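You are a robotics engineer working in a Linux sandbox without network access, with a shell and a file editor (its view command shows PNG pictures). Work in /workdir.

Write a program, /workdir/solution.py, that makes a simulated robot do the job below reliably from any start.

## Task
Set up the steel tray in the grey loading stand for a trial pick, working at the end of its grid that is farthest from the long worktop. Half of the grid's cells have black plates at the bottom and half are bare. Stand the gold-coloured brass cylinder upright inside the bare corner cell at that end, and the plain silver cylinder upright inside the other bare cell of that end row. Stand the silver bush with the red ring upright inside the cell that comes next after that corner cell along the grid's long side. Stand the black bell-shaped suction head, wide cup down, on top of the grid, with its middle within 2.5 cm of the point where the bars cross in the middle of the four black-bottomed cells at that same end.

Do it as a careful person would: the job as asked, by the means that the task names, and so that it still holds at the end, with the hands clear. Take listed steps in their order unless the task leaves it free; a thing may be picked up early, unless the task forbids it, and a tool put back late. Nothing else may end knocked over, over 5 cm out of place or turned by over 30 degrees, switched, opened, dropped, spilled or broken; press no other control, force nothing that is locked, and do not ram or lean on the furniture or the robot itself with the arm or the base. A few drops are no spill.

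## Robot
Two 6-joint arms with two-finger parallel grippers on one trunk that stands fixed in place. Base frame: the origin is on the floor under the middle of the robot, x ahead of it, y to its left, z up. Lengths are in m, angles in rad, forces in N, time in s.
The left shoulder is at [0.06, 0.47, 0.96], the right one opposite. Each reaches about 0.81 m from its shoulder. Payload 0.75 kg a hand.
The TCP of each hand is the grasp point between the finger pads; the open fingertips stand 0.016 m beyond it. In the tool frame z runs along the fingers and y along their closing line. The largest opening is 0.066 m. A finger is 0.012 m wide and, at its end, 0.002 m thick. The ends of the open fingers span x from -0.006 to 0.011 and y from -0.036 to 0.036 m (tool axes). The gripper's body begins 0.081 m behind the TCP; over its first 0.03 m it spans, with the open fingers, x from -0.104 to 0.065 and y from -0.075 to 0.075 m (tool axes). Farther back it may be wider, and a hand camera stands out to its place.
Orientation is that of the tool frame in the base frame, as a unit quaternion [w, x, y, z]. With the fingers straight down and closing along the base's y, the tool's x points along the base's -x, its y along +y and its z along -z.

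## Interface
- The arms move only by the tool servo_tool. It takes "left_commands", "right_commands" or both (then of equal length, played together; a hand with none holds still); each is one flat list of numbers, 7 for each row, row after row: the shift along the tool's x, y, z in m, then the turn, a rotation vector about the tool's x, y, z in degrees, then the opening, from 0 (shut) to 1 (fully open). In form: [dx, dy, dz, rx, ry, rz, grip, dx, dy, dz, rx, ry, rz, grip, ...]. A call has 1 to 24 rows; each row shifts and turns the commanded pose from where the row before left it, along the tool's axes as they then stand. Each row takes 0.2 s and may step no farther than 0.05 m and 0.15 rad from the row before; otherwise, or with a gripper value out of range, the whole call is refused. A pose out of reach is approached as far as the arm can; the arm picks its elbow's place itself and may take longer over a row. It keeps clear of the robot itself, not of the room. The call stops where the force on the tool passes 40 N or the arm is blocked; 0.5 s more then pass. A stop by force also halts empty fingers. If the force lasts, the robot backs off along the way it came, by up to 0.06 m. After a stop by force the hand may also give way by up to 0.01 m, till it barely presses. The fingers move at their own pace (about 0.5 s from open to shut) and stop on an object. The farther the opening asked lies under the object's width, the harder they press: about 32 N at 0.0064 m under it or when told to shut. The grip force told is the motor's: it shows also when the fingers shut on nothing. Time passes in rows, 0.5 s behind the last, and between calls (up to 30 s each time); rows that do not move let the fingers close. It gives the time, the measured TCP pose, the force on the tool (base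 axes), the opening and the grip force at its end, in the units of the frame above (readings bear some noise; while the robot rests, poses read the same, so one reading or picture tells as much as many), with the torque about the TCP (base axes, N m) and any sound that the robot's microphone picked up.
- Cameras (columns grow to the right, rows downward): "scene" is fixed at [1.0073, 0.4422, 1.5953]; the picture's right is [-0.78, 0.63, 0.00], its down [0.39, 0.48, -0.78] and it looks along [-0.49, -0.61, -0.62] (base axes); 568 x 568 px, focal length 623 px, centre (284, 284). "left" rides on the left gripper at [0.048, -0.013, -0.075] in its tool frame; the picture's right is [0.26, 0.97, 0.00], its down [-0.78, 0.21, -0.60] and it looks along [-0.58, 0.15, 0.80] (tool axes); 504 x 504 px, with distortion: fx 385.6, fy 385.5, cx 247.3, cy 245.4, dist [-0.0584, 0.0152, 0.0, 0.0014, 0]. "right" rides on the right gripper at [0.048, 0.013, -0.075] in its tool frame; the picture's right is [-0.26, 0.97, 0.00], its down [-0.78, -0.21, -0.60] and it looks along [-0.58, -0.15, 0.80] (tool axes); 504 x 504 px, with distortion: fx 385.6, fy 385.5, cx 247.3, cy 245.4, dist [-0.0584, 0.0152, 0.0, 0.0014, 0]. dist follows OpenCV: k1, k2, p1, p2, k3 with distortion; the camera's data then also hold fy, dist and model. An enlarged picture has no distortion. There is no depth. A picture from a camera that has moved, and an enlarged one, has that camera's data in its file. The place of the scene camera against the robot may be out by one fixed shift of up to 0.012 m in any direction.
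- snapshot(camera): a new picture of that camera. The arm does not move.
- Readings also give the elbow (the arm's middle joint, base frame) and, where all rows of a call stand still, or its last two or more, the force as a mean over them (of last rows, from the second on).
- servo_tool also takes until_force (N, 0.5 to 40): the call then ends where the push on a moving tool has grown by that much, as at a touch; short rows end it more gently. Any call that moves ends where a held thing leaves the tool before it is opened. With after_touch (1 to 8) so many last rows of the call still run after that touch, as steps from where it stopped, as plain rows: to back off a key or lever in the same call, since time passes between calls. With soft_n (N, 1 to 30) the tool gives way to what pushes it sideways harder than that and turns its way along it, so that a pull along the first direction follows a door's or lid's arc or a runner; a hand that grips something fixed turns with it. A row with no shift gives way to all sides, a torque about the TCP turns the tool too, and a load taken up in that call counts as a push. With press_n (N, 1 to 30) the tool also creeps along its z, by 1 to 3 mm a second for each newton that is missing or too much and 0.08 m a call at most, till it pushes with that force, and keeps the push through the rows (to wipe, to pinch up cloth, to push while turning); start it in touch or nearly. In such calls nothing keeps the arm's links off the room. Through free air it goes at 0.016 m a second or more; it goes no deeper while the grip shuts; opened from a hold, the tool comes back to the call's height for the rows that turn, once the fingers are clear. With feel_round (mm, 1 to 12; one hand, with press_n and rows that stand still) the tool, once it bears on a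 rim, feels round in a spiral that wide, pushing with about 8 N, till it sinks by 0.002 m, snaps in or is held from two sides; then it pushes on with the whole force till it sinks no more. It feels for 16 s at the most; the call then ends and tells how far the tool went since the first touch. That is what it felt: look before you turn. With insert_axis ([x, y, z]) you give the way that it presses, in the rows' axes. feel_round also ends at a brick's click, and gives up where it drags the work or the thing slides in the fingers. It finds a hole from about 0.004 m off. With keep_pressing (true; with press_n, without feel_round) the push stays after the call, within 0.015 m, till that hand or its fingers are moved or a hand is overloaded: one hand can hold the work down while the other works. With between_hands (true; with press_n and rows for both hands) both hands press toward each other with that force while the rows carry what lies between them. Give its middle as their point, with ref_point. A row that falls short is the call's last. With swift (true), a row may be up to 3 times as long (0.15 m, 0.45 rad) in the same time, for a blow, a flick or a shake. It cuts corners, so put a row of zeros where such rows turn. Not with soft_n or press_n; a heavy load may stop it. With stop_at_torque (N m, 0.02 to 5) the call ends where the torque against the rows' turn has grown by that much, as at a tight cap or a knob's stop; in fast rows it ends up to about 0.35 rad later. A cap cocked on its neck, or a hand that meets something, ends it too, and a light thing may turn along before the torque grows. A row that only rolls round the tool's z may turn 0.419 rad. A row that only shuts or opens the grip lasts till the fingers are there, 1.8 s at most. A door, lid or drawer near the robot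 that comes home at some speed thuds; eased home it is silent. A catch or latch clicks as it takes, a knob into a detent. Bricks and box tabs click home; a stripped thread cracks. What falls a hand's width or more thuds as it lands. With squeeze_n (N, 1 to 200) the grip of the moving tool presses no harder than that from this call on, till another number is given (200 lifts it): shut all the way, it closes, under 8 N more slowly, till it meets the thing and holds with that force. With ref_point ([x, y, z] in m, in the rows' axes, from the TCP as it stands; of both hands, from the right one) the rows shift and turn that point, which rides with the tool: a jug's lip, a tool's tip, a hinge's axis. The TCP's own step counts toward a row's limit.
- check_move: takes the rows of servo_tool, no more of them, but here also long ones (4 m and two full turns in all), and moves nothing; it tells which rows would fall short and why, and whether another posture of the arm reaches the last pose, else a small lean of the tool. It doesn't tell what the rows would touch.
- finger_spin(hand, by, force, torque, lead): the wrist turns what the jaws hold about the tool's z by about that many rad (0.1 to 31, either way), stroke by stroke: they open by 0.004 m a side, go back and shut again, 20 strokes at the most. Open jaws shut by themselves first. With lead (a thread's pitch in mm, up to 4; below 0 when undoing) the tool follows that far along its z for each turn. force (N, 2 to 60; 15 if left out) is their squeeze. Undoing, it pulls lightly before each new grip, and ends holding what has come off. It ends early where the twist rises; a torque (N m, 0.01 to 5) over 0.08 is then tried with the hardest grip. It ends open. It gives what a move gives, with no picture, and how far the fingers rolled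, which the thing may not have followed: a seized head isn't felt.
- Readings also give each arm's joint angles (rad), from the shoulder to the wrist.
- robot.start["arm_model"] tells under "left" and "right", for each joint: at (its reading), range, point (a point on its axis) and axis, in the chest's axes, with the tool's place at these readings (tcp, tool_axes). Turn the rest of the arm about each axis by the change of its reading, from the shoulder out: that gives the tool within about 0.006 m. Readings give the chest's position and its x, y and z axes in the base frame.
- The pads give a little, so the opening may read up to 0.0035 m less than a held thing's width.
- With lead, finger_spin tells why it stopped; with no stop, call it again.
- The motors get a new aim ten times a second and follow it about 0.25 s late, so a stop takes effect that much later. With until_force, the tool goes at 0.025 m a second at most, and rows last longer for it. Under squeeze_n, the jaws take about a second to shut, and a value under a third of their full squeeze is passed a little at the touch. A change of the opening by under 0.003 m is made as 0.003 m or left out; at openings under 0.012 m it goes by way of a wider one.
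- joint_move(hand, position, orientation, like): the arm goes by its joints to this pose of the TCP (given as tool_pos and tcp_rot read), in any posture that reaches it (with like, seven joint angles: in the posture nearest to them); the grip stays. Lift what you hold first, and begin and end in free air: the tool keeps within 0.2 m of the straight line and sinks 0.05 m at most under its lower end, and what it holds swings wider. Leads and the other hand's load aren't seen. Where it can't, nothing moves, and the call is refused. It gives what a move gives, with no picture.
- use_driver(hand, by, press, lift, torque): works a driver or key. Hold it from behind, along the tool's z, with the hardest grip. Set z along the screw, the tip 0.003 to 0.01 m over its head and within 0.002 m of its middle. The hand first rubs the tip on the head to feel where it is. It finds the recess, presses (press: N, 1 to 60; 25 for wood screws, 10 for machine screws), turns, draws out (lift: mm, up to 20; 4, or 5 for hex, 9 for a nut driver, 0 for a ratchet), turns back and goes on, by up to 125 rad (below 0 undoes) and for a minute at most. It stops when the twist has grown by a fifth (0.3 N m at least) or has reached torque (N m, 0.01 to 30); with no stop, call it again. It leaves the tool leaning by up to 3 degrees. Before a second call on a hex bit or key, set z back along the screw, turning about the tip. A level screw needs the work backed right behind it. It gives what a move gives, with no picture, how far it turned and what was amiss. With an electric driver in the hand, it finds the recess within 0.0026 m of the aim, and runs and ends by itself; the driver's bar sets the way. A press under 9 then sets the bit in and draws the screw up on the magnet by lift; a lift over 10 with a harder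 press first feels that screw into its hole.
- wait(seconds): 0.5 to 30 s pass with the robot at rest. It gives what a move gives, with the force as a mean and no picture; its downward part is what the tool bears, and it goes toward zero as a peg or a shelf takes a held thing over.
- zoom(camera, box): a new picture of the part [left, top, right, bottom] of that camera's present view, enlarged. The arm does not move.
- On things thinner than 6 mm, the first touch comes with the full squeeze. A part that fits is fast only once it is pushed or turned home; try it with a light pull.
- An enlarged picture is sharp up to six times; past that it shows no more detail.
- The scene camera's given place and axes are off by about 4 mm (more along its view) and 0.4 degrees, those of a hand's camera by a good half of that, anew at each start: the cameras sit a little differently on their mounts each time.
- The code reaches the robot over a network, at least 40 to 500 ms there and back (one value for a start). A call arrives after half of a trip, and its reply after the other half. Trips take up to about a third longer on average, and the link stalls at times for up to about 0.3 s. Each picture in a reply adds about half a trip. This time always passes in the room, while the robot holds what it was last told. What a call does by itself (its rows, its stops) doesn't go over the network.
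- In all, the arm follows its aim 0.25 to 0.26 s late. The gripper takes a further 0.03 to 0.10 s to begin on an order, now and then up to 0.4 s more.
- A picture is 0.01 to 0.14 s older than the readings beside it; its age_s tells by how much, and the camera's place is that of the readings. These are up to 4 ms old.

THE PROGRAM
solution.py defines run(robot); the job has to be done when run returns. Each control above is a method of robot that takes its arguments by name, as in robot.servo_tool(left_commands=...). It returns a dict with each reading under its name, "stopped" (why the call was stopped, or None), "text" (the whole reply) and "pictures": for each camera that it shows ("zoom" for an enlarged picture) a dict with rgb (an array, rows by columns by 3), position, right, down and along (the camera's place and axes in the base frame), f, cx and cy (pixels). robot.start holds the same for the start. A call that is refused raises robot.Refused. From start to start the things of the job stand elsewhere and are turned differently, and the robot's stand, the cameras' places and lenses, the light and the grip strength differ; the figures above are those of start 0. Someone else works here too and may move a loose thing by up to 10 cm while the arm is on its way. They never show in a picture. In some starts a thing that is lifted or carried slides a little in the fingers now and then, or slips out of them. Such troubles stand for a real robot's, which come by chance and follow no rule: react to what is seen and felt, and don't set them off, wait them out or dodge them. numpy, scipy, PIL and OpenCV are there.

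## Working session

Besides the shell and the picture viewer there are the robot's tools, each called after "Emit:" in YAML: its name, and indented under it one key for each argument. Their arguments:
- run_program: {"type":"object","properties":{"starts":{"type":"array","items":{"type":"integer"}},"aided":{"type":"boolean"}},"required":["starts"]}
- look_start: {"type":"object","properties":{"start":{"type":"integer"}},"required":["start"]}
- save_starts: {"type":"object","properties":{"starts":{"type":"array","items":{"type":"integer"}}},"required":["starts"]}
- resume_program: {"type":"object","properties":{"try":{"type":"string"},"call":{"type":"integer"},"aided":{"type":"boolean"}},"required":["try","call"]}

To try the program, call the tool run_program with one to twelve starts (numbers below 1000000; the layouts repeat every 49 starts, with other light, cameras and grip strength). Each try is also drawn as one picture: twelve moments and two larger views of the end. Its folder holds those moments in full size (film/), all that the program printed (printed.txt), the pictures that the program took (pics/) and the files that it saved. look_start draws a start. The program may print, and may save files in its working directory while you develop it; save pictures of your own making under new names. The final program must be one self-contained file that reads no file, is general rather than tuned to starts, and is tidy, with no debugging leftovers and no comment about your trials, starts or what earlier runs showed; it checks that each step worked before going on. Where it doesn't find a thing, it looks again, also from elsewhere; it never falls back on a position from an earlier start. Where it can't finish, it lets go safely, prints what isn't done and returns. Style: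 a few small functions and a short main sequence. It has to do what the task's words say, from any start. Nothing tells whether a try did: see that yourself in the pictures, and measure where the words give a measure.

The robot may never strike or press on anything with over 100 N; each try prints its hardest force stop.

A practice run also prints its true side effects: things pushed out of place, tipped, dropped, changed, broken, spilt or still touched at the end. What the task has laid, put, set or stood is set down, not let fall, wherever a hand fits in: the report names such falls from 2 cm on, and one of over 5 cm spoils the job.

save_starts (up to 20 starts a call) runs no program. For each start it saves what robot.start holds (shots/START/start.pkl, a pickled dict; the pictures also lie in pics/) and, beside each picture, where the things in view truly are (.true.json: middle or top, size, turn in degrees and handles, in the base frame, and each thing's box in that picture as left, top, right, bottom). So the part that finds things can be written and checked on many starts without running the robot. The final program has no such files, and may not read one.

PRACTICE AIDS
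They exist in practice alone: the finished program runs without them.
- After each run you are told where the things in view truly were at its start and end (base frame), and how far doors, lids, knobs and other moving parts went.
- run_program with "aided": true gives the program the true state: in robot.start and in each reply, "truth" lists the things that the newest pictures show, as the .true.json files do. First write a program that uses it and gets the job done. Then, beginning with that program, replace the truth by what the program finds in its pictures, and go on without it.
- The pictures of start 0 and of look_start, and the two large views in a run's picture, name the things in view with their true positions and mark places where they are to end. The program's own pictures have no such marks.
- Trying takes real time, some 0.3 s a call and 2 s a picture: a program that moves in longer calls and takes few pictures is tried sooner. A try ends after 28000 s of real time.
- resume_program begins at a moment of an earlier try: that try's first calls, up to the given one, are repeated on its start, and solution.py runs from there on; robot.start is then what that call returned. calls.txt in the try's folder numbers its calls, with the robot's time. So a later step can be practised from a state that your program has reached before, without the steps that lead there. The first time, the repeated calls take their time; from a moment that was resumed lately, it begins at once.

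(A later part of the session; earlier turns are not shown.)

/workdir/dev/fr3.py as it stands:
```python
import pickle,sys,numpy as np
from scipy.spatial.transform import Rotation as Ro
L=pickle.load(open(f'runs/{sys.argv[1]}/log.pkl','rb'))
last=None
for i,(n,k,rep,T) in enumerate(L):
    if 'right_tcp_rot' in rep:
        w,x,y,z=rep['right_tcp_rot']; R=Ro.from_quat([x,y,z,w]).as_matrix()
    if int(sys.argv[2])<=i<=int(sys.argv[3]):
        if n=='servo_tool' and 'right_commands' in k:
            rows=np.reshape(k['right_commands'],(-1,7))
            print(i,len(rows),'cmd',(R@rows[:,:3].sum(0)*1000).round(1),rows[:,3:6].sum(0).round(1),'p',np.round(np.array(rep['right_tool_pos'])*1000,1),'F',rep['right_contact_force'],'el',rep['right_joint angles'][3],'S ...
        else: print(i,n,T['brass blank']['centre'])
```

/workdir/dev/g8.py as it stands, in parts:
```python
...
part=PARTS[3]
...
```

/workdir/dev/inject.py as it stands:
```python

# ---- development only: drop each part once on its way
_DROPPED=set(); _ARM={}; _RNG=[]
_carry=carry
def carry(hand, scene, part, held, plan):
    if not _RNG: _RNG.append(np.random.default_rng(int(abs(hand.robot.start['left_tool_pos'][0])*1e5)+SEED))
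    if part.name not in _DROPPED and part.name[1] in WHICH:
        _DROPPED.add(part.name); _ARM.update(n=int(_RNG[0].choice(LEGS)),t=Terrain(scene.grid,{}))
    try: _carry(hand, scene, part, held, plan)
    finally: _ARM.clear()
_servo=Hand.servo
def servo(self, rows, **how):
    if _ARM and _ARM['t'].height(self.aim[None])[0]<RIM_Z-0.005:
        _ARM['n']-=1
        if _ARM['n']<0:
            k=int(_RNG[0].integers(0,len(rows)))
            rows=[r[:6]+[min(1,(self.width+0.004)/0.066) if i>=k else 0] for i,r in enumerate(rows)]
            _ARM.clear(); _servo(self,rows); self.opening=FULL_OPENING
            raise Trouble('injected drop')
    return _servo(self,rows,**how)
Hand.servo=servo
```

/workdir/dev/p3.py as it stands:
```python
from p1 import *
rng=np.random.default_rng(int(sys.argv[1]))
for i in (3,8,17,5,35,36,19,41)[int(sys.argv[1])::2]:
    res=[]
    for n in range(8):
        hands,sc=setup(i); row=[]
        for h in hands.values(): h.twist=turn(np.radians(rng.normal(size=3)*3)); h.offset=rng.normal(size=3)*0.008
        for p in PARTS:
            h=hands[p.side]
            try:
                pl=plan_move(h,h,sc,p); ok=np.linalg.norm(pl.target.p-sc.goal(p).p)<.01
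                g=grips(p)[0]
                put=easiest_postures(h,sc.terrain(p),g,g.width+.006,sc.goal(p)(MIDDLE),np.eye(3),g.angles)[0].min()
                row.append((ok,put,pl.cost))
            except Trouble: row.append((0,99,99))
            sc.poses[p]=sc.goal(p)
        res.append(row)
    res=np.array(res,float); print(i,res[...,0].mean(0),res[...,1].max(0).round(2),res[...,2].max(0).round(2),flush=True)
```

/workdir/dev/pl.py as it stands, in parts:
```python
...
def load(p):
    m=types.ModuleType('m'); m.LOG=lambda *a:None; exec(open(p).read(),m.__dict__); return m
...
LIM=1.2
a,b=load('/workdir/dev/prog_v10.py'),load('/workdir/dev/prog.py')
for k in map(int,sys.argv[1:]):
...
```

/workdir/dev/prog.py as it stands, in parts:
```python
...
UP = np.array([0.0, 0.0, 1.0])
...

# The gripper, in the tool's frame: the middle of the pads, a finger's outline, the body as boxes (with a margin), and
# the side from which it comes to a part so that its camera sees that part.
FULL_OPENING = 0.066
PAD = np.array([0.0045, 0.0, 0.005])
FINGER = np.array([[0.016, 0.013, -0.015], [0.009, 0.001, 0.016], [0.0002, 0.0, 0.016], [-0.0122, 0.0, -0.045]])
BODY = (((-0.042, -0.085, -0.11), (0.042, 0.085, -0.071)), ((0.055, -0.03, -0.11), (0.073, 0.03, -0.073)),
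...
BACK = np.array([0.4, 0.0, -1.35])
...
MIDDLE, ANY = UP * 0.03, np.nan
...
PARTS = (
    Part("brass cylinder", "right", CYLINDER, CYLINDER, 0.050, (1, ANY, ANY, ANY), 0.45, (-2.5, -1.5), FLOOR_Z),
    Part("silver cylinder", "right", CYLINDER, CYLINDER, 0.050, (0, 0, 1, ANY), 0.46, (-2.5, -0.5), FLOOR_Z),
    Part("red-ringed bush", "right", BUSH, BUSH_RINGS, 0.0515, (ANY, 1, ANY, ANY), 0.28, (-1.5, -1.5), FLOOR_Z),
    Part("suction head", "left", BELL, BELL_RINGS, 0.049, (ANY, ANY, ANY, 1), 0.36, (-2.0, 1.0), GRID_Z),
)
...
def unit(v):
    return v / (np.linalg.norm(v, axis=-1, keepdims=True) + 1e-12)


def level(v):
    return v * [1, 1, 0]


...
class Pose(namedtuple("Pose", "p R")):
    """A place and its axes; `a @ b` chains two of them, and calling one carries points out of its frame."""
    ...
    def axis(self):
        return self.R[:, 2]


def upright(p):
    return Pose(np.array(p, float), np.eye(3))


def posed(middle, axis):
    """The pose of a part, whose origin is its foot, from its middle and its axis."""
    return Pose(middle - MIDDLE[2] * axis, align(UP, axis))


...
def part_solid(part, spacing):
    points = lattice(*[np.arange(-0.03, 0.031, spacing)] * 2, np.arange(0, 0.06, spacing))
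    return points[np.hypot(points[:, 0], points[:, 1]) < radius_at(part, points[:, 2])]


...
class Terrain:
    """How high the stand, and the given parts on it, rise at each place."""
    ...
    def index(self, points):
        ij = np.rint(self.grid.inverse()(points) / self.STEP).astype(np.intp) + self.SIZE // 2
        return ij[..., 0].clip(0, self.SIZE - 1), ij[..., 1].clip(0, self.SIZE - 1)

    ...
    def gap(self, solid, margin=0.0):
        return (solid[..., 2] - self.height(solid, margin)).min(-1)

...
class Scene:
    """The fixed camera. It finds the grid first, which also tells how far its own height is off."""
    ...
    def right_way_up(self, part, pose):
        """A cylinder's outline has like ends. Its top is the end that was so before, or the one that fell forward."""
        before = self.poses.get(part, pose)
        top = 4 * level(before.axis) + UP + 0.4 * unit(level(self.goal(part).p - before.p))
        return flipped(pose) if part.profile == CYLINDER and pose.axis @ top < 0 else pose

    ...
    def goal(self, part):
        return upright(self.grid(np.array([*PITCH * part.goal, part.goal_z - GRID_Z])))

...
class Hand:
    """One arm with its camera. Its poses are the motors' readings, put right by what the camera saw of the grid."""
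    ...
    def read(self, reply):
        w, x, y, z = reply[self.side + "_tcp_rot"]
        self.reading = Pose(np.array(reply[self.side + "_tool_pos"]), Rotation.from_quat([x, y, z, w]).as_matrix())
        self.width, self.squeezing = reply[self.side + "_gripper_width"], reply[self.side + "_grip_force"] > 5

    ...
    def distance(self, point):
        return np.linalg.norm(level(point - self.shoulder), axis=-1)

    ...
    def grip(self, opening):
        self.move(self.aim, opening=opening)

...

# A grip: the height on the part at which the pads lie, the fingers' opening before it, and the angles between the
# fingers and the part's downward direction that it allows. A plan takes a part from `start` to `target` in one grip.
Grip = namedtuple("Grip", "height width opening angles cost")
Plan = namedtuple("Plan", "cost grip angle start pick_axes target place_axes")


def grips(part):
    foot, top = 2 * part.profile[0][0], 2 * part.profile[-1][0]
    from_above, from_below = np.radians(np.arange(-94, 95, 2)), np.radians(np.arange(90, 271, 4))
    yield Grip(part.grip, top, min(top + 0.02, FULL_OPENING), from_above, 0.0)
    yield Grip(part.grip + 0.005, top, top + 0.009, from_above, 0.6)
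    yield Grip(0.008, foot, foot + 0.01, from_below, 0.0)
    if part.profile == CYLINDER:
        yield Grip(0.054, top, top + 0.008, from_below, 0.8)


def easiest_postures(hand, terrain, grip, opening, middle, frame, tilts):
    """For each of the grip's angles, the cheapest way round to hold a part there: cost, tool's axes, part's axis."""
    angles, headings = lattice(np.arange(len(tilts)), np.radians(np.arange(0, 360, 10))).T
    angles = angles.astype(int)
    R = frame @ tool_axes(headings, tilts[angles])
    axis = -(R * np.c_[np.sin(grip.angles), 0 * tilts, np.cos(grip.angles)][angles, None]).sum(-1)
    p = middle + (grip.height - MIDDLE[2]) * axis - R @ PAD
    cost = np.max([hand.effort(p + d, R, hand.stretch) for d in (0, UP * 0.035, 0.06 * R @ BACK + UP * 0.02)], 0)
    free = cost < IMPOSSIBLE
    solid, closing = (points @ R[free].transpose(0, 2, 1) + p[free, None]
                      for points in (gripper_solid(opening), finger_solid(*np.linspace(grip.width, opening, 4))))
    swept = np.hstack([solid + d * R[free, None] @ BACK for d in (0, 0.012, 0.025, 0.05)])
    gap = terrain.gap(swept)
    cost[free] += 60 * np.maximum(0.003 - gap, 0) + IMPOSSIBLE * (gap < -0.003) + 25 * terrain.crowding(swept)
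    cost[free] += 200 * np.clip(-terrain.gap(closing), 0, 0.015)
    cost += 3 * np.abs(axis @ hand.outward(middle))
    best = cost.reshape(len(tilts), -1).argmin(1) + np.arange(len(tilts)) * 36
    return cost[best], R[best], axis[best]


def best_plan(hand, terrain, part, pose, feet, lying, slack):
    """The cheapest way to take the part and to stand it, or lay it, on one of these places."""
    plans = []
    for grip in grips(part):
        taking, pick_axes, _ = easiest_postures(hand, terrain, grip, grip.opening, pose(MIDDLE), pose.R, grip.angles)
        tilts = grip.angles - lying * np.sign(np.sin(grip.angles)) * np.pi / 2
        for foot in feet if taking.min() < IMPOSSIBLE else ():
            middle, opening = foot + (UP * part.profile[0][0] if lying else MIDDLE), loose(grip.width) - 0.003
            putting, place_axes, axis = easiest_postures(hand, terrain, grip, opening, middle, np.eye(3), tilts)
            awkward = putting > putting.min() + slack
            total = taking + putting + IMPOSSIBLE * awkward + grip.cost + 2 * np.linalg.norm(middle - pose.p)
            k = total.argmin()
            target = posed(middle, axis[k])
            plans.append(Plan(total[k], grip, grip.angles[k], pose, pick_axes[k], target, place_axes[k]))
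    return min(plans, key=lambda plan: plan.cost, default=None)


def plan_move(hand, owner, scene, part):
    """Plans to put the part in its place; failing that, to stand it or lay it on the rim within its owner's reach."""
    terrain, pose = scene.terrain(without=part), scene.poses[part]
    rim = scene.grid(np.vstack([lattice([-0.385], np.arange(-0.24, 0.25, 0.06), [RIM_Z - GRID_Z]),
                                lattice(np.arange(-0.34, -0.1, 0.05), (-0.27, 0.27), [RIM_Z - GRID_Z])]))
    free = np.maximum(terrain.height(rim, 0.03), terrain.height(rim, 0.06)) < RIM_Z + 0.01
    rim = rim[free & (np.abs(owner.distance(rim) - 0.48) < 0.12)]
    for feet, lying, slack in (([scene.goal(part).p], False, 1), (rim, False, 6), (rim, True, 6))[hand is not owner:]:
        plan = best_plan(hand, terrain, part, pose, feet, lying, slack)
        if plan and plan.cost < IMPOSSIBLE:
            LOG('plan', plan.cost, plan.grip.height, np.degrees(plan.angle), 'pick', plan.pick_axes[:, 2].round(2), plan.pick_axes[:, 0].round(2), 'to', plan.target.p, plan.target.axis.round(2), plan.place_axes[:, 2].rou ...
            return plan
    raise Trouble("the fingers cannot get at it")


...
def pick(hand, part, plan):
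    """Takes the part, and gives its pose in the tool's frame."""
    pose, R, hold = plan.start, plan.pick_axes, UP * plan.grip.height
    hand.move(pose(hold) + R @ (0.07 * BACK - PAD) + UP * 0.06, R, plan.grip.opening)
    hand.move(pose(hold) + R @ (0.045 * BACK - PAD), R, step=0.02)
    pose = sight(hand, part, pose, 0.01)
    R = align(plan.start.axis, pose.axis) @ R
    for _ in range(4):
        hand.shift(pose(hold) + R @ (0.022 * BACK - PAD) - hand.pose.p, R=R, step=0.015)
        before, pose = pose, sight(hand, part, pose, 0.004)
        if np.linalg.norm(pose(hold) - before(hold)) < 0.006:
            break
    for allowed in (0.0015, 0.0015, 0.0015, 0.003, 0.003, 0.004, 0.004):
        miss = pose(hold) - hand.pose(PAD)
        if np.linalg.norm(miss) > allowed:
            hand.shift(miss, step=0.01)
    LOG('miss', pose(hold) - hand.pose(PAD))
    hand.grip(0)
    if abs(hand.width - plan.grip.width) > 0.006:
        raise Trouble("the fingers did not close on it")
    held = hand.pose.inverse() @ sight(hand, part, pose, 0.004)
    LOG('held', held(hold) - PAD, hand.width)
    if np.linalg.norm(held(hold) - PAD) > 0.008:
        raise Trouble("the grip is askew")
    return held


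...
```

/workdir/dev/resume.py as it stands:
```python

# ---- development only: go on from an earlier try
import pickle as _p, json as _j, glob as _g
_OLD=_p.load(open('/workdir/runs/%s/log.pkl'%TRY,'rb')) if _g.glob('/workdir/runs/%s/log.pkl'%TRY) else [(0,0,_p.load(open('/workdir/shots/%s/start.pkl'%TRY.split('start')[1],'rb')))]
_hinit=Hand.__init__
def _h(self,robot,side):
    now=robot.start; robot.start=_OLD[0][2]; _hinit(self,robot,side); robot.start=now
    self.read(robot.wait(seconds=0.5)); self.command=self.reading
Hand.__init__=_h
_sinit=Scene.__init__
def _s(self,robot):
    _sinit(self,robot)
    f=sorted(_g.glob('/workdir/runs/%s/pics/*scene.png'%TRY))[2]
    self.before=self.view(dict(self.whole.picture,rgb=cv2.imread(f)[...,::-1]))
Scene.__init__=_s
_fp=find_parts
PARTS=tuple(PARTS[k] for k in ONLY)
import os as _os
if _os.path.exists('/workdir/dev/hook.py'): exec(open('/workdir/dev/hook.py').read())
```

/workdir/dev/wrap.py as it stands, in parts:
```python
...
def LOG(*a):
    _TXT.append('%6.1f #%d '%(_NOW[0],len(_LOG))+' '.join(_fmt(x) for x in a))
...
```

View /workdir/runs/065_start6/film.png

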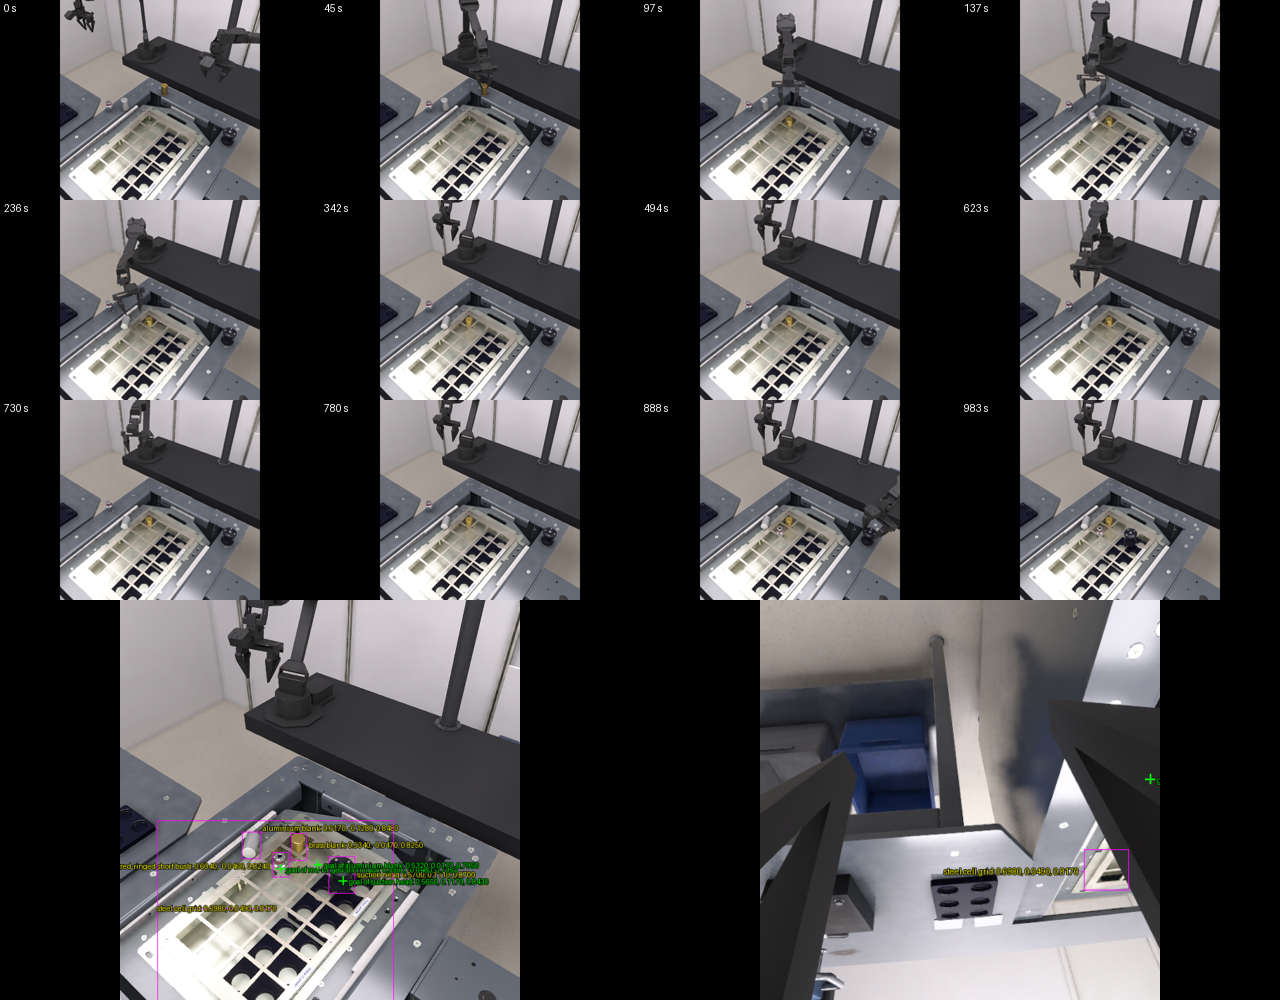

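```bash
cd /workdir && python dev/fr3.py 065_start6 74 81; python dev/fr3.py 065_start6 116 122; echo; python dev/fr3.py 063_start202 208 214; grep -n "^ *[0-9.]* #\(20[7-9]\|21[0-4]\) " runs/063_start202/log.txt | cut -c1-170; echo; python dev/fr3.py 064_start6 160 168; grep "TROUBLE" runs/065_start6/log.txt | cut -c1-90 | sed -n 5,14p; grep -n "recognise silver" runs/065_start6/log.txt | awk '$0~/#(148|162|196) /' | cut -c1-130|head
```

```text
74 zoom [0.533, -0.047, 0.825]
75 zoom [0.533, -0.047, 0.825]
76 4 cmd [ 2.7  1.3 41.3] [ 0.  0. -0.] p [ 543.7 -180.2  932.5] F [0.9, 0.2, -11.6] el 1.71 
77 1 cmd [0.1 0.  5.8] [0. 0. 0.] p [ 543.6 -179.9  939.2] F [-0.7, -1.7, -11.8] el 1.703 
78 snapshot [0.533, -0.047, 0.825]
79 1 cmd [ 1.6  1.  -4.3] [ 0.  0. -0.] p [ 544.6 -179.3  941.8] F [-3.7, -3.4, -6.4] el 1.698 
80 4 cmd [-11.6  49.2  -2.7] [ -9.5   4.  -11.5] p [ 543.  -127.8  959.9] F [-2.7, -1.3, -0.3] el 1.532 STOP
81 servo_tool [0.533, -0.047, 0.825]
116 zoom [0.533, -0.047, 0.825]
117 zoom [0.533, -0.047, 0.825]
118 3 cmd [ 2.4  1.7 34.6] [ 0. -0.  0.] p [ 579.6 -100.9  878.3] F [-9.6, -6.3, -8.0] el 1.121 
119 1 cmd [0.1 0.1 5.3] [0. 0. 0.] p [ 579.4 -101.2  879.8] F [-6.2, -3.6, -8.3] el 1.115 
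120 snapshot [0.534, -0.047, 0.825]
121 4 cmd [ 3.   2.1 40.3] [-0. -0.  0.] p [ 581.1 -100.1  916.9] F [-15.2, -9.7, -3.7] el 1.03 STOP
122 servo_tool [0.534, -0.047, 0.825]

208 zoom [0.534, -0.046, 0.825]
209 4 cmd [ 2.6  1.5 39.2] [-0.  0. -0.] p [ 543.6 -177.4  933.6] F [0.1, -0.2, -10.8] el 1.712 
210 1 cmd [0.2 0.1 6.3] [0. 0. 0.] p [ 544.  -177.3  939.3] F [-0.9, 0.1, -11.6] el 1.702 
211 snapshot [0.534, -0.046, 0.825]
212 1 cmd [ 1.7  0.9 -4.7] [-0. -0. -0.] p [ 545.2 -177.3  942.2] F [-3.1, -2.4, -6.3] el 1.698 
213 4 cmd [-12.5  49.   -2.8] [ -9.6   4.5 -11. ] p [ 542.3 -129.3  960.6] F [0.9, -1.0, 0.6] el 1.536 STOP
214 servo_tool [0.534, -0.046, 0.825]
284: 376.6 #208 recognise red-ringed bush [ 0.615 -0.249  0.89 ] [0.01 0.   1.  ] 0.5095 1
285: 376.6 #209 recognise suction head [0.42  0.317 0.89 ] [0. 0. 1.] 0.568 1
286: 381.5 #209    truth aluminium [0.552, -0.187, 0.901] 4
287: 382.4 #210    truth aluminium [0.552, -0.186, 0.907] 4
288: 382.4 #212 sight silver cylinder [-0.3  0.3  0.6] [ 0.3 -0.2 -0. ] 0.7533
289: 384.4 #212    truth aluminium [0.553, -0.186, 0.91] 4
290: 386.3 #213    truth aluminium [0.565, -0.12, 0.852] 77
291: 386.3 #213 STOP stopped in row 4 (right hand): the held thing left the tool; the commanded pose is now the measured one
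292: 386.3 #214 SHORT []
293: 386.3 #214 TROUBLE (held?) stopped in row 4 (right hand): the held thing left the tool; the commanded pose is now the measured one 0
294: 386.3 #214 TROUBLE stopped in row 4 (right hand): the held thing left the tool; the commanded pose is now the measured one

160 4 cmd [ 2.9  1.6 37.8] [ 0. -0. -0.] p [ 544.9 -180.3  931.5] F [-0.7, -0.8, -11.5] el 1.707 
161 1 cmd [0.2 0.1 7.6] [0. 0. 0.] p [ 545.6 -179.9  938.2] F [0.2, -1.1, -11.6] el 1.695 
162 snapshot [0.538, -0.049, 0.825]
163 1 cmd [ 1.6  0.9 -5. ] [ 0. -0. -0.] p [ 546.3 -179.7  940.1] F [-4.2, -2.8, -6.0] el 1.693 
164 4 cmd [-11.8  48.1  -2.9] [ -9.9   4.5 -10.4] p [ 544.8 -131.1  955.4] F [-16.2, -11.2, -3.2] el 1.517 
165 4 cmd [-10.4  54.7 -19.4] [-3.  -0.1 -3.3] p [537.8 -76.3 936.7] F [-15.8, -14.9, -2.1] el 1.398 
166 4 cmd [-7.5 49.2 -1. ] [-2.5 -0.1 -2.7] p [531.4 -26.1 935.1] F [-17.0, -17.3, -2.9] el 1.223 
167 4 cmd [-10.4  51.2   1.8] [-5.  -4.7 -5.7] p [524.   24.7 934.2] F [-17.3, -16.9, -0.6] el 1.096 
168 snapshot [0.538, -0.049, 0.825]
 132.6 #81 TROUBLE stopped in row 4 (right hand): the held thing left the tool; the comman
 232.9 #122 TROUBLE (held?) stopped in row 4 (right hand): the held thing left the tool; t
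 232.9 #122 TROUBLE stopped in row 4 (right hand): the held thing left the tool; the comma
 291.4 #148 TROUBLE the fingers cannot get at it
 327.0 #162 TROUBLE the fingers cannot get at it
 392.8 #196 TROUBLE the fingers cannot get at it
 423.9 #210 TROUBLE the fingers cannot get at it
 499.7 #244 TROUBLE the fingers cannot get at it
 537.4 #258 TROUBLE the fingers cannot get at it
 623.7 #291 TROUBLE the fingers cannot get at it
225: 291.4 #148 recognise silver cylinder [ 0.616 -0.127  0.845] [0.83 0.55 0.09] 0.7041 1
226: 291.4 #148 recognise silver cylinder [ 0.616 -0.127  0.845] [-0.83 -0.55 -0.09] 0.7101 1
227: 291.4 #148 recognise silver cylinder [ 0.621 -0.122  0.86 ] [-0.7  -0.38  0.61] 0.5287 1
228: 291.4 #148 recognise silver cylinder [ 0.6   -0.144  0.823] [-0.61 -0.18  0.77] 0.2065 1
229: 291.4 #148 recognise silver cylinder [ 0.617 -0.127  0.845] [0.83 0.55 0.09] 0.7037 1
230: 291.4 #148 recognise silver cylinder [ 0.616 -0.127  0.845] [-0.83 -0.55 -0.09] 0.7067 1
231: 291.4 #148 recognise silver cylinder [ 0.625 -0.112  0.869] [-0.71 -0.4   0.57] 0.2311 1
232: 291.4 #148 recognise silver cylinder [ 0.613 -0.135  0.827] [-0.6  -0.17  0.78] 0.5223 0.01566
233: 291.4 #148 recognise silver cylinder [ 0.616 -0.127  0.845] [0.83 0.55 0.09] 0.704 1
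234: 291.4 #148 recognise silver cylinder [ 0.616 -0.127  0.845] [-0.83 -0.55 -0.09] 0.7071 1
```

```bash
cd /workdir && for f in $(grep -l "cannot get at it" runs/*/log.txt); do d=$(dirname $f); echo "$(basename $d) n=$(grep -c 'TROUBLE the fingers cannot' $f) [$(cat $d/printed.txt | tr '\n' ' ' | cut -c1-50)] $(grep -B60 -m1 'cannot get at it' $f | grep recognise | sort -k13 -g | tail -1 | sed 's/  */ /g' | cut -c1-110)"; done; echo; echo "drops:"; grep -l "left the tool\|injected drop" runs/0[3-6]*/log.txt | wc -l;  cat runs/0[3-6]*/log.txt | grep -c "TROUBLE \(stopped.*left the tool\|injected drop\)"
```

```text
019_start25 n=0 [Not done: suction head ]  696.4 #76 recognise suction head [0.75 0.087 0.814] [-0.61 -0. -0.79] 0.526 1
024_start47 n=10 [Not done: the silver cylinder is not in its place ]  190.6 #146 recognise red-ringed bush [ 0.504 -0.273 0.89 ] [0.02 0.01 1. ] 0.5633 1
027_start103 n=11 [Not done: the silver cylinder is not in its place ]  227.6 #122 recognise silver cylinder [0.562 0.012 0.851] [-0.98 -0.13 0.17] 0.4017 1
065_start6 n=9 [Not done: the silver cylinder is not in its place ]  242.8 #140 recognise red-ringed bush [ 0.61 -0.247 0.89 ] [0.01 0.01 1. ] 0.5298 1

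drops:
17
19
```

```bash
cd /workdir && wc -l dev/drop.py dev/lying.py dev/p4.py dev/p3.py; head -50 dev/drop.py; echo ...; head -40 dev/lying.py; python -c "import mujoco" 2>&1 | tail -1
```

```text
  45 dev/drop.py
  19 dev/lying.py
  25 dev/p4.py
  18 dev/p3.py
 107 total

import pickle
def LOG(*a): pass
TN={'brass cylinder':'brass blank','silver cylinder':'aluminium blank','red-ringed bush':'red-ringed short bush','suction head':'suction head'}
def run(robot):
    hands = {side: Hand(robot, side) for side in ("left", "right")}
    for hand in hands.values(): hand.park()
    scene = Scene(robot); out=[]
    rng=np.random.default_rng(int(abs(robot.start['left_tool_pos'][0])*1e5))
    try:
      for k, part in enumerate(PARTS):
        hand, goal = hands[part.side], scene.goal(part)
        for attempt in range(2):
            try:
                scene.refresh(); before=scene.whole.picture
                others = [scene.find(other) for other in PARTS[k + 1:] if other.side == part.side]
                others = [other.p for other in others if other] + [scene.goal(other) for other in PARTS[:k]]
                pose = scene.find(part)
                if not pose: break
                if not hand.surveyed: survey(hand, scene, goal)
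                held, tilt = pick(hand, part, pose, goal)
                route=plan_route(scene, part, (hand.pose @ held).p, goal, others)
                loc=scene.grid.inverse()(np.array(route))
                off=[i for i in range(1,len(route)) if loc[i,0]>-0.345 and abs(loc[i,1])<0.235]
                i=int(rng.choice(off[:3]))
                carry(hand, held, tilt, route[:i])
                by=route[i]-(hand.pose@held).p
                rows=[[*by@hand.command.R/4,0,0,0,0] for _ in range(4)]
                for r in rows[int(rng.integers(0,3)):]: r[6]=min(1,(hand.width+0.004)/0.066)
                r=robot.servo_tool(**{hand.side+'_commands':np.ravel(rows).tolist()}); hand.read(r)
                hand.command=hand.reading if r['stopped'] else Pose(hand.command.p+by,hand.command.R)
                hand.grip(FULL_OPENING); hand.park()
                r=robot.snapshot(camera='scene'); t=[t for t in r['truth'] if t['name']==TN[part.name]]
                rec=dict(part=k,before=before,after=r['pictures']['scene'],truth=t and t[0],grid=(scene.grid.p,scene.grid.R),shift=scene.shift,was=pose.p,drop=route[i],all=r['truth'])
                if t:
                    g=[x for x in r['truth'] if x['name']=='steel cell grid'][0]
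                    c=np.array(t[0]['centre'])+level(scene.grid.p-g['centre'])
                    rec['zoom']=scene.zoom(c,0.07).picture
                    print(part.name[:5],(np.array(t[0]['centre'])-level(np.array(g['centre']))).round(3),t[0]['tilt'])
                else: print(part.name[:5],'unseen')
                out.append(rec)
                break
            except Trouble as trouble:
                hand.grip(FULL_OPENING); hand.park()
    finally: pickle.dump(out,open('drops.pkl','wb'))
...
import glob,pickle,numpy as np
# pictures in which a cylinder lies, with its true pose
out=[]
for d in sorted(glob.glob('/workdir/runs/*/log.pkl')):
    run=d.split('/')[3]
    try: L=pickle.load(open(d,'rb'))
    except Exception: continue
    if not L or len(L[0])!=4: continue
    files=sorted(glob.glob('/workdir/runs/%s/pics/*.png'%run)); ok=True
    for i,(n,k,r,T) in enumerate(L):
        for c in sorted(r.get('pictures',{})):
            if not files or not files[0].endswith(c+'.png'): ok=False; break
            f=files.pop(0)
            for t in r.get('truth',[]) or []:
                if t['name'] in('brass blank','aluminium blank') and (t.get('tilt') or 0)>25 and c!='scene': out.append((run,i,c,f,t,r['pictures'][c]))
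        if not ok: break
pickle.dump(out,open('/tmp/lying.pkl','wb'))
from collections import Counter
print(len(out)); print([(a[0][:3]+'_'+a[0][9:],a[1],n) for a,n in Counter((o[0],o[4]['name'][:3]) for o in out if o[2]=='right').most_common(60)]); print(out[-1][4])
```

```bash
cd /workdir && cp dev/prog.py dev/prog_v11a.py && python - <<'E'
s=open('dev/prog.py').read()
def rep(a,b,n=1):
    global s
    assert s.count(a)==n,(a,s.count(a))
    s=s.replace(a,b)
rep("""# The gripper, in the tool's frame: the middle of the pads, a finger's outline, the body as boxes (with a margin), and
# the side from which it comes to a part so that its camera sees that part.
FULL_OPENING = 0.066
PAD = np.array([0.0045, 0.0, 0.005])
""","""# The gripper, in the tool's frame: the middle of the pads and a point near their tips, a finger's outline, the body as
# boxes (with a margin), and the side from which it comes to a part so that its camera sees that part.
FULL_OPENING = 0.066
PAD, TIP = np.array([0.0045, 0.0, 0.005]), np.array([0.0045, 0.0, 0.011])
""")
rep("""# A grip: the height on the part at which the pads lie, the fingers' opening before it, and the angles between the
# fingers and the part's downward direction that it allows. A plan takes a part from `start` to `target` in one grip.
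Grip = namedtuple("Grip", "height width opening angles cost")
""","""# A grip: which point of the pads lies at which height on the part, the fingers' opening before it, and the angles that
# it allows between the fingers and the part's downward direction. A plan takes a part to `target` in one grip.
Grip = namedtuple("Grip", "pad height width opening angles cost")
""")
rep("def grips(part):","def grips(part, pad):")
rep("    yield Grip(part.grip,","    yield Grip(pad, part.grip,")
rep("    yield Grip(part.grip +","    yield Grip(pad, part.grip +")
rep("    yield Grip(0.008","    yield Grip(pad, 0.008")
rep("        yield Grip(0.054","        yield Grip(pad, 0.054")
rep("* axis - R @ PAD","* axis - R @ grip.pad")
rep("def best_plan(hand, terrain, part, pose, feet, lying, slack):","def best_plan(hand, terrain, part, pose, pad, feet, lying, slack):")
rep("for grip in grips(part):","for grip in grips(part, pad):")
rep("""    for feet, lying, slack in (([scene.goal(part).p], False, 1), (rim, False, 6), (rim, True, 6))[hand is not owner:]:
        plan = best_plan(hand, terrain, part, pose, feet, lying, slack)
""","""    aims = (([scene.goal(part).p], False, 1), (rim, False, 6), (rim, True, 6))[hand is not owner:]
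    for pad, aim in itertools.product((PAD, TIP), aims):
        plan = best_plan(hand, terrain, part, pose, pad, *aim)
""")
rep("    pose, R, hold = plan.start, plan.pick_axes, UP * plan.grip.height\n","    pose, R, pad, hold = plan.start, plan.pick_axes, plan.grip.pad, UP * plan.grip.height\n")
rep("* BACK - PAD)","* BACK - pad)",3)
rep("hand.pose(PAD)","hand.pose(pad)",2)
rep("held(hold) - PAD","held(hold) - pad",2)
rep("LOG('plan', plan.cost,","LOG('plan', plan.cost, 'TIP' * (pad is TIP),")
open('dev/prog.py','w').write(s)
E
cat > dev/pl2.py <<'E'
import sys,json,pickle,numpy as np,types
m=types.ModuleType('m'); m.LOG=lambda *a:None; exec(open('/workdir/dev/prog.py').read(),m.__dict__)
rng=np.random.default_rng(int(sys.argv[1]))
st=pickle.load(open('/workdir/shots/6/start.pkl','rb')); h=m.Hand(types.SimpleNamespace(start=st),'right')
def case(gp,part,pose):
    sc=m.Scene.__new__(m.Scene); sc.grid=m.upright([*gp,m.GRID_Z]); sc.poses={p:sc.goal(p) for p in m.PARTS[:m.PARTS.index(part)]}; sc.poses[part]=pose
    try: pl=m.plan_move(h,h,sc,part)
    except m.Trouble: return 'none'
    return 'tip' if pl.grip.pad is m.TIP else 'pad'
if sys.argv[1]=='0':
    for sg in (1,-1): print('start 6:',case((.698,.049),m.PARTS[1],m.posed(np.array([.616,-.127,.845]),sg*m.unit(np.array([.83,.55,.09])))))
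from collections import Counter
C=Counter()
for i in range(int(sys.argv[2])):
    gp=[(.698,-.052),(.698,-.002),(.698,-.002),(.698,.049),(.748,-.002)][i%5]; part=m.PARTS[rng.integers(0,3)]
    T=m.Terrain(m.upright([*gp,m.GRID_Z]),{})
    while 1:
        loc=np.array([rng.uniform(-.24,-.02),rng.uniform(-.2,-.15),0]); a=rng.uniform(0,2*np.pi)
        pose=m.posed(np.array([*gp,0])+loc+[0,0,m.DECK_Z+.0175],np.array([np.cos(a),np.sin(a),0]))
        if T.gap(pose(m.part_solid(part,.002)))>-.003: break
    pose=m.Pose(pose.p+[0,0,rng.uniform(-.003,.001)],pose.R)
    r=case(gp,part,pose); C[r]+=1
    if r!='pad': print(r,gp,part.name[:5],loc.round(3),round(np.degrees(a)),'d=%.2f'%h.distance(pose(m.MIDDLE)),flush=True)
print(C)
E
(OMP_NUM_THREADS=1 timeout 560 python dev/pl2.py 0 45 > /tmp/a.txt &  OMP_NUM_THREADS=1 timeout 560 python dev/pl2.py 1 45 > /tmp/b.txt; wait); cat /tmp/a.txt /tmp/b.txt
```

```text
start 6: pad
start 6: tip
tip (0.698, 0.049) brass [-0.196 -0.178  0.   ] 184 d=0.56
tip (0.748, -0.002) silve [-0.079 -0.174  0.   ] 167 d=0.68
tip (0.698, 0.049) red-r [-0.025 -0.179  0.   ] 356 d=0.70
tip (0.698, -0.002) brass [-0.234 -0.183  0.   ] 0 d=0.49
tip (0.698, -0.002) red-r [-0.121 -0.17   0.   ] 30 d=0.60
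tip (0.748, -0.002) red-r [-0.167 -0.183  0.   ] 345 d=0.59
Counter({'pad': 39, 'tip': 6})
tip (0.698, 0.049) brass [-0.038 -0.166  0.   ] 180 d=0.70
tip (0.748, -0.002) brass [-0.236 -0.185  0.   ] 360 d=0.53
tip (0.698, -0.002) red-r [-0.21  -0.172  0.   ] 207 d=0.52
tip (0.698, -0.002) silve [-0.091 -0.179  0.   ] 9 d=0.62
tip (0.748, -0.002) red-r [-0.023 -0.18   0.   ] 179 d=0.72
tip (0.748, -0.002) silve [-0.211 -0.177  0.   ] 355 d=0.56
tip (0.698, -0.002) silve [-0.1   -0.174  0.   ] 203 d=0.61
tip (0.698, -0.002) red-r [-0.194 -0.176  0.   ] 332 d=0.53
tip (0.698, -0.052) brass [-0.058 -0.163  0.   ] 187 d=0.63
tip (0.698, -0.002) red-r [-0.182 -0.183  0.   ] 175 d=0.54
tip (0.698, 0.049) brass [-0.21  -0.179  0.   ] 187 d=0.55
tip (0.698, -0.002) brass [-0.125 -0.182  0.   ] 178 d=0.59
tip (0.698, 0.049) red-r [-0.078 -0.183  0.   ] 0 d=0.65
tip (0.698, -0.052) silve [-0.158 -0.18   0.   ] 185 d=0.54
tip (0.698, 0.049) red-r [-0.141 -0.183  0.   ] 349 d=0.60
tip (0.748, -0.002) silve [-0.098 -0.174  0.   ] 359 d=0.66
Counter({'pad': 29, 'tip': 16})
```

```bash
cd /workdir && cat > dev/tip.py <<'E'

# ---- development only: lying parts are taken with the tips
_best_plan=best_plan
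def best_plan(hand, terrain, part, pose, pad, *aim):
    return None if pad is PAD and abs(pose.axis[2])<0.5 else _best_plan(hand, terrain, part, pose, pad, *aim)
E
(cat dev/prog.py dev/tip.py; echo "TRY='065_start6'; ONLY=[0,1]"; cat dev/resume.py dev/wrap.py) > solution.py; python -m py_compile solution.py && sed -n 118,126p runs/065_start6/calls.txt
```

```text
118 228.1 s servo_tool
119 229.1 s servo_tool
120 229.3 s snapshot
121 232.9 s servo_tool
122 233.8 s servo_tool
123 234.8 s servo_tool
124 236.2 s servo_tool
125 238.6 s servo_tool
126 239.6 s servo_tool
```

```bash
cd /workdir && (cat dev/prog.py dev/tip.py; echo "TRY='065_start6'; ONLY=[1]"; cat dev/resume.py dev/wrap.py) > solution.py; python -m py_compile solution.py && echo ok
```

```text
ok
```

Emit:
resume_program:
  try: "065_start6"
  call: 126
  aided: true

```text
start 6: the program ran to its end; ended at 472 s after 114 calls; force stops 0; side effects: blank tipped; picture: runs/066_start6/film.png
truly, at the start (base frame, m): red-ringed short bush middle [0.612, -0.244, 0.889], turned -103.0 degrees; second outer open grid cell top [0.599, -0.048, 0.795], turned 90.0 degrees; aluminium blank middle [0.555, -0.189, 0.89], turned 93.0 degrees; first inner open grid cell top [0.532, 0.017, 0.795], turned 90.0 degrees; brass blank middle [0.336, -0.102, 0.89], turned 38.0 degrees; suction head middle [0.423, 0.318, 0.89], turned 65.0 degrees; steel cell grid middle [0.698, 0.049, 0.817], turned 90.0 degrees; vent button middle [0.423, 0.318, 0.922], slid to -0.0 (shut 0.0, open 0.003); black nest plate middle [0.599, 0.114, 0.8], turned 90.0 degrees
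truly, at the end (base frame, m): red-ringed short bush middle [0.612, -0.244, 0.889], turned -103.0 degrees; second outer open grid cell top [0.599, -0.048, 0.795], turned 90.0 degrees; aluminium blank middle [0.535, 0.019, 0.825], turned 94.0 degrees; first inner open grid cell top [0.532, 0.017, 0.795], turned 90.0 degrees; brass blank middle [0.534, -0.047, 0.825], turned 28.0 degrees; first outer open grid cell top [0.532, -0.048, 0.795], turned 90.0 degrees; suction head middle [0.423, 0.318, 0.89], turned 65.0 degrees; steel cell grid middle [0.698, 0.049, 0.817], turned 90.0 degrees; vent button middle [0.423, 0.318, 0.922], slid to -0.0 (shut 0.0, open 0.003)
truly, parts that move: vent button slides from 0 (shut) to 3 (open) mm: -0 at the start, -0 to -0 on the way, -0 at the end; sliding carrier plate slides from 0 (shut) to 240 (open) mm: 0 at the start, 0 to 0 on the way, 0 at the end
```

```bash
cd /workdir && grep -v "recognise\|change \| first \|centre\|fingers\|touch\|inhand" runs/066_start6/log.txt | sed 's/  */ /g' | cut -c1-150 | head -60
```

```text
 246.2 #5 RESYNC
 246.2 #7 scene grid [0.697 0.049 0.841] 0.6554
 321.1 #24 grid [ 2. -7.5 -4. ] [-1.5 1.8 2. ] 0.5692 666
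 329.9 #28 grid [-2.6 5.3 -3.1] [ 1.1 -0.2 0.7] 0.6821 389
 329.9 #28 plan 7.611 TIP 0.05 -56 pick [ 0.65 0.15 -0.74] [-0.56 -0.56 -0.61] to [ 0.456 -0.22 0.86 ] [0. 0. 1.] [ 0.41 -0.72 -0.56]
 353.8 #31 sight silver cylinder [-6.5 8.7 -1.5] [ 0.4 -0.8 1.3] 0.6338
 356.5 #33 sight silver cylinder [-2.6 -2.7 1.4] [-0.8 1.2 -0.4] 0.6781
 363.2 #38 miss [-1.9 2. 1. ]
 364.9 #38 truth aluminium [0.618, -0.126, 0.849] 88
 364.9 #40 sight silver cylinder [0.7 1.9 0.9] [-0.8 1.4 -1.8] 0.6591
 364.9 #40 held [-2. -0.6 -0.7] 0.0339
 368.4 #41 truth aluminium [0.612, -0.128, 0.849] 88
 369.6 #42 truth aluminium [0.61, -0.128, 0.861] 88
 370.6 #43 truth aluminium [0.611, -0.127, 0.865] 89
 370.6 #45 sight silver cylinder [0.3 0. 1.5] [ 1.5 -2.3 1. ] 0.6575
 372.9 #45 truth aluminium [0.613, -0.125, 0.876] 89
 374.2 #46 truth aluminium [0.613, -0.124, 0.9] 89
 375.6 #47 truth aluminium [0.597, -0.155, 0.914] 96
 375.6 #48 carry [3.2 4.5 8.5] [ 0.57 -0.168 0.915] -0.027
 376.9 #48 truth aluminium [0.577, -0.2, 0.907] 105
 376.9 #49 carry [ 0.2 -0.3 3.3] [ 0.556 -0.207 0.915] -0.02366
 378.3 #49 truth aluminium [0.541, -0.218, 0.906] 106
 378.3 #50 carry [-1.3 -2.6 2.9] [ 0.523 -0.223 0.915] -0.02071
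 379.9 #50 truth aluminium [0.504, -0.217, 0.951] 105
 379.9 #51 carry [3.5 2. 3.9] [ 0.48 -0.227 0.959] -0.01679
 384.4 #51 truth aluminium [0.455, -0.227, 0.959] 177
 384.4 #52 carry [-1.7 0.1 16.8] [ 0.45 -0.212 0.959] -1.709e-06
 384.4 #53 lean [ 1. -0. 0.]
 386.7 #53 truth aluminium [0.454, -0.228, 0.953] 177
 386.7 #54 down [-2.2 -3.1 54.8] 0.053 0.001821
 388.0 #54 truth aluminium [0.457, -0.226, 0.938] 177
 388.0 #55 down [ 0.2 -0.6 38.8] 0.041 -0.0004209
 389.1 #55 truth aluminium [0.457, -0.225, 0.931] 177
 389.1 #56 down [ 0.6 0.8 33. ] 0.029 0.003554
 390.3 #56 truth aluminium [0.457, -0.226, 0.915] 177
 390.3 #57 down [-0. -0.3 15.6] 0.017 0.002109
 391.5 #57 truth aluminium [0.457, -0.225, 0.905] 177
 391.5 #58 down [-0.1 0.2 6.1] 0.005 0.003163
 392.5 #58 truth aluminium [0.456, -0.225, 0.901] 177
 393.5 #59 truth aluminium [0.456, -0.225, 0.896] 177
 394.5 #60 truth aluminium [0.457, -0.224, 0.892] 177
 409.2 #72 plan 1.126 0.05 38 pick [ 0.53 0.3 -0.79] [-0.69 -0.4 -0.61] to [0.53 0.017 0.795] [-0. -0. 1.] [ 0.4 0.47 -0.79]
 416.0 #75 sight silver cylinder [-0. 5.4 -1.7] [ 1.4 -1.6 0. ] 0.7528
 418.6 #77 sight silver cylinder [-1.4 0.8 0.3] [ 0.2 -0. 0. ] 0.7288
 421.5 #78 miss [ 1.4 -0.4 -0.1]
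 423.2 #80 sight silver cylinder [ 0.2 0.4 -0.2] [-0.6 1.9 0. ] 0.7459
 423.2 #80 held [ 1. -0.9 1. ] 0.0339
 426.4 #81 truth aluminium [0.456, -0.224, 0.896] 178
 427.4 #82 truth aluminium [0.456, -0.223, 0.906] 178
 427.4 #84 sight silver cylinder [ 0.4 -0. -2.2] [-0.5 -0.5 0. ] 0.6804
 429.5 #84 truth aluminium [0.458, -0.222, 0.909] 178
 431.1 #85 truth aluminium [0.413, -0.221, 0.917] 178
 431.1 #86 carry [5.9 2.6 4.7] [ 0.404 -0.219 0.941] -0.01069
 432.7 #86 truth aluminium [0.353, -0.224, 0.917] 178
 432.7 #87 carry [-1. -0.9 4.6] [ 0.35 -0.219 0.941] -0.009175
 434.2 #87 truth aluminium [0.32, -0.203, 0.917] 178
 434.2 #88 carry [-0.1 1.1 4.1] [ 0.316 -0.199 0.941] -0.009274
 435.8 #88 truth aluminium [0.317, -0.16, 0.917] 178
 435.8 #89 carry [-3.7 -4.9 4. ] [ 0.316 -0.15 0.941] -0.005232
 437.5 #89 truth aluminium [0.323, -0.1, 0.914] 179
```

```bash
cd /workdir && cat > dev/ends.py <<'E'
import pickle,glob,numpy as np
for f in sorted(glob.glob('runs/*/log.pkl')):
    run=f.split('/')[1]
    try: L=pickle.load(open(f,'rb'))
    except Exception: continue
    if not L or len(L[0])!=4: continue
    for name in ('brass blank','aluminium blank'):
        prev=None;ev=[]
        for i,(n,k,rep,T) in enumerate(L):
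            t=T.get(name)
            if not t or 'centre' not in t: continue
            tl=t.get('tilt') or 0
            if prev is not None and prev[0]<20 and tl>50:
                j=min(i+6,len(L)-1); t2=L[j][3][name]
                ev.append((i,prev[1],t2['centre'],t2.get('tilt'),t2.get('yaw'),rep.get('right_tool_pos')))
            prev=(tl,t['centre'])
        if ev: print(run,name[:3],'end tilt',prev[0],ev[0])
print({k:v for k,v in L[-1][3]['aluminium blank'].items()})
E
python dev/ends.py
```

```text
014_start17 alu end tilt 86 (66, [0.559, -0.245, 0.906], [0.571, -0.176, 0.849], 86, 25.0, [0.5703, -0.2146, 0.9489])
018_start24 alu end tilt 180 (143, [0.597, -0.299, 0.924], [0.62, -0.227, 0.856], 103, -24.0, [0.5879, -0.2574, 0.9476])
018_start25 alu end tilt 180 (111, [0.623, -0.201, 0.885], [0.625, -0.175, 0.852], 79, 49.0, [0.6021, -0.1565, 0.9351])
024_start26 bra end tilt 0 (35, [0.346, -0.055, 0.912], [0.434, -0.059, 0.849], 85, 90.0, [0.3929, -0.0631, 0.9427])
024_start26 alu end tilt 0 (234, [0.521, -0.164, 0.899], [0.522, -0.19, 0.858], 63, -6.0, [0.5274, -0.1182, 0.9341])
024_start3 bra end tilt 0 (37, [0.386, -0.055, 0.91], [0.494, -0.061, 0.849], 90, 90.0, [0.4282, -0.0536, 0.9486])
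024_start47 alu end tilt 87 (129, [0.648, -0.258, 0.914], [0.667, -0.18, 0.848], 87, 105.0, [0.6276, -0.2154, 0.9484])
025_start3 bra end tilt 0 (37, [0.362, -0.19, 0.892], [0.344, -0.146, 0.878], 90, 23.0, [0.3641, -0.1734, 0.9532])
063_start202 alu end tilt 0 (213, [0.553, -0.186, 0.91], [0.565, -0.12, 0.852], 77, 147.0, [0.5423, -0.1293, 0.9606])
065_start6 alu end tilt 86 (80, [0.551, -0.188, 0.91], [0.57, -0.125, 0.852], 79, 154.0, [0.543, -0.1278, 0.9599])
{'name': 'aluminium blank', 'centre': [0.535, 0.019, 0.825], 'size': [0.035, 0.035, 0.06], 'yaw': 94.0, 'tilt': 180, 'foot_top_z': [0.795, 0.855]}
```

```bash
cd /workdir && for x in "014_start17 66" "018_start24 143" "018_start25 111" "024_start26 35" "024_start26 234" "024_start3 37" "024_start47 129" "025_start3 37" "063_start202 213" "065_start6 80" "065_start6 121"; do set -- $x; echo "== $x"; awk -v n=$2 '{c=substr($2,2)+0} c>n && c<n+45' runs/$1/log.txt | sed 's/  */ /g' | grep -i "recognise \(silver\|brass\)\| lip\| plan\|fallen" | grep -v "0\. 0\. 1\.\|0\.0[0-9]* 1\. \]" | awk '{m=$(NF-1); if($0~/recognise/){ if(m>best){best=m; line=$0} } else {o=o"\n"substr($0,1,130)}} END{print line o}' | head -4; done
```

```text
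== 014_start17 66

== 018_start24 143
 245.1 #158 recognise silver cylinder [ 0.614 -0.227 0.858] [-0.32 -0.91 0.24] 0.7973 1
 286.9 #165 plan 5.083 0.05 46 pick [ 0.4 0.43 -0.81] [0.08 0.87 0.49] to [ 0.526 -0.081 0.795] [ 0. -0. 1.] [ 0.46 0.55 -0.69]
== 018_start25 111
 148.8 #126 recognise silver cylinder [ 0.627 -0.179 0.859] [-0.08 -0.98 -0.21] 0.8473 1
 188.8 #132 plan 7.48 0.05 -66 pick [ 0.09 0.59 -0.81] [-0.02 -0.81 -0.59] to [ 0.508 -0.28 0.86 ] [-0. -0. 1.] [ 0.46 -0.79 -0.41
== 024_start26 35
 65.1 #48 recognise brass cylinder [ 0.429 -0.053 0.858] [1. 0.01 0.08] 0.813 1
 118.0 #57 plan 9.306 0.055 70 pick [-0.31 0.32 -0.89] [-0.95 -0.16 0.28] to [ 0.303 -0.121 0.86 ] [ 0. -0. 1.] [ 0.94 0. -0.34]
== 024_start26 234
 461.2 #249 recognise silver cylinder [ 0.512 -0.191 0.861] [-0.08 -0.89 0.45] 0.781 1
 501.6 #255 plan 4.425 0.05 36 pick [ 0.09 0.48 -0.87] [-0.02 0.88 0.48] to [ 0.522 -0.034 0.795] [ 0. -0. 1.] [ 0.45 0.38 -0.81]
== 024_start3 37
 103.1 #58 recognise brass cylinder [ 0.495 -0.063 0.848] [ 1. 0.02 -0.03] 0.7458 1
 103.1 #58 plan 5.033 0.008 106 pick [ 0.24 0.01 -0.97] [-0.97 -0.01 -0.24] to [ 0.34 -0.102 0.878] [ 0.77 -0.64 0. ] [ 0.21 -0.18
== 024_start47 129
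 239.6 #156 recognise silver cylinder [ 0.657 -0.191 0.845] [0.91 0.42 0.02] 0.8053 1
== 025_start3 37
 54.4 #50 recognise brass cylinder [ 0.351 -0.144 0.889] [ 0.39 -0.92 0. ] 0.7928 0.7078
 84.2 #58 plan 5.313 0.055 50 pick [ 0.38 -0.56 -0.74] [ 0.16 -0.75 0.65] to [ 0.582 -0.1 0.795] [ 0. -0. 1.] [ 0.75 0.13 -0.64]
== 063_start202 213
 394.2 #230 recognise silver cylinder [ 0.573 -0.119 0.861] [0.29 0.93 0.24] 0.7871 1
 435.9 #240 plan 6.367 0.054 114 pick [ 0.25 0.55 -0.8 ] [-0.2 -0.78 -0.6 ] to [ 0.476 -0.249 0.877] [-0.5 0.87 0. ] [-0.2 0.35 -0
== 065_start6 80
 141.2 #89 recognise brass cylinder [ 0.531 -0.048 0.825] [0.01 0. 1. ] 0.8511 1
 196.2 #107 plan 7.312 0.054 114 pick [ 0.31 0.49 -0.81] [-0.33 -0.75 -0.58] to [ 0.471 -0.246 0.878] [-0.5 0.87 0. ] [-0.2 0.35 -
== 065_start6 121
 242.8 #130 recognise brass cylinder [ 0.531 -0.048 0.825] [0.01 0. 1. ] 0.8528 1
```

```bash
cd /workdir && python - <<'E'
s=open('dev/prog.py').read()
def rep(a,b,n=1):
    global s
    assert s.count(a)==n,(a,s.count(a))
    s=s.replace(a,b)
rep("0.4 * unit(level(self.goal(part).p - before.p))","0.4 * unit(level(pose(MIDDLE) - before(MIDDLE)))")
open('dev/prog.py','w').write(s)
E
(cat dev/prog.py dev/tip.py; echo "WHICH='rie'; SEED=5; LEGS=[0,0,0,1]"; cat dev/inject.py dev/wrap.py) > solution.py; python -m py_compile solution.py && echo ok
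```

```text
ok
```

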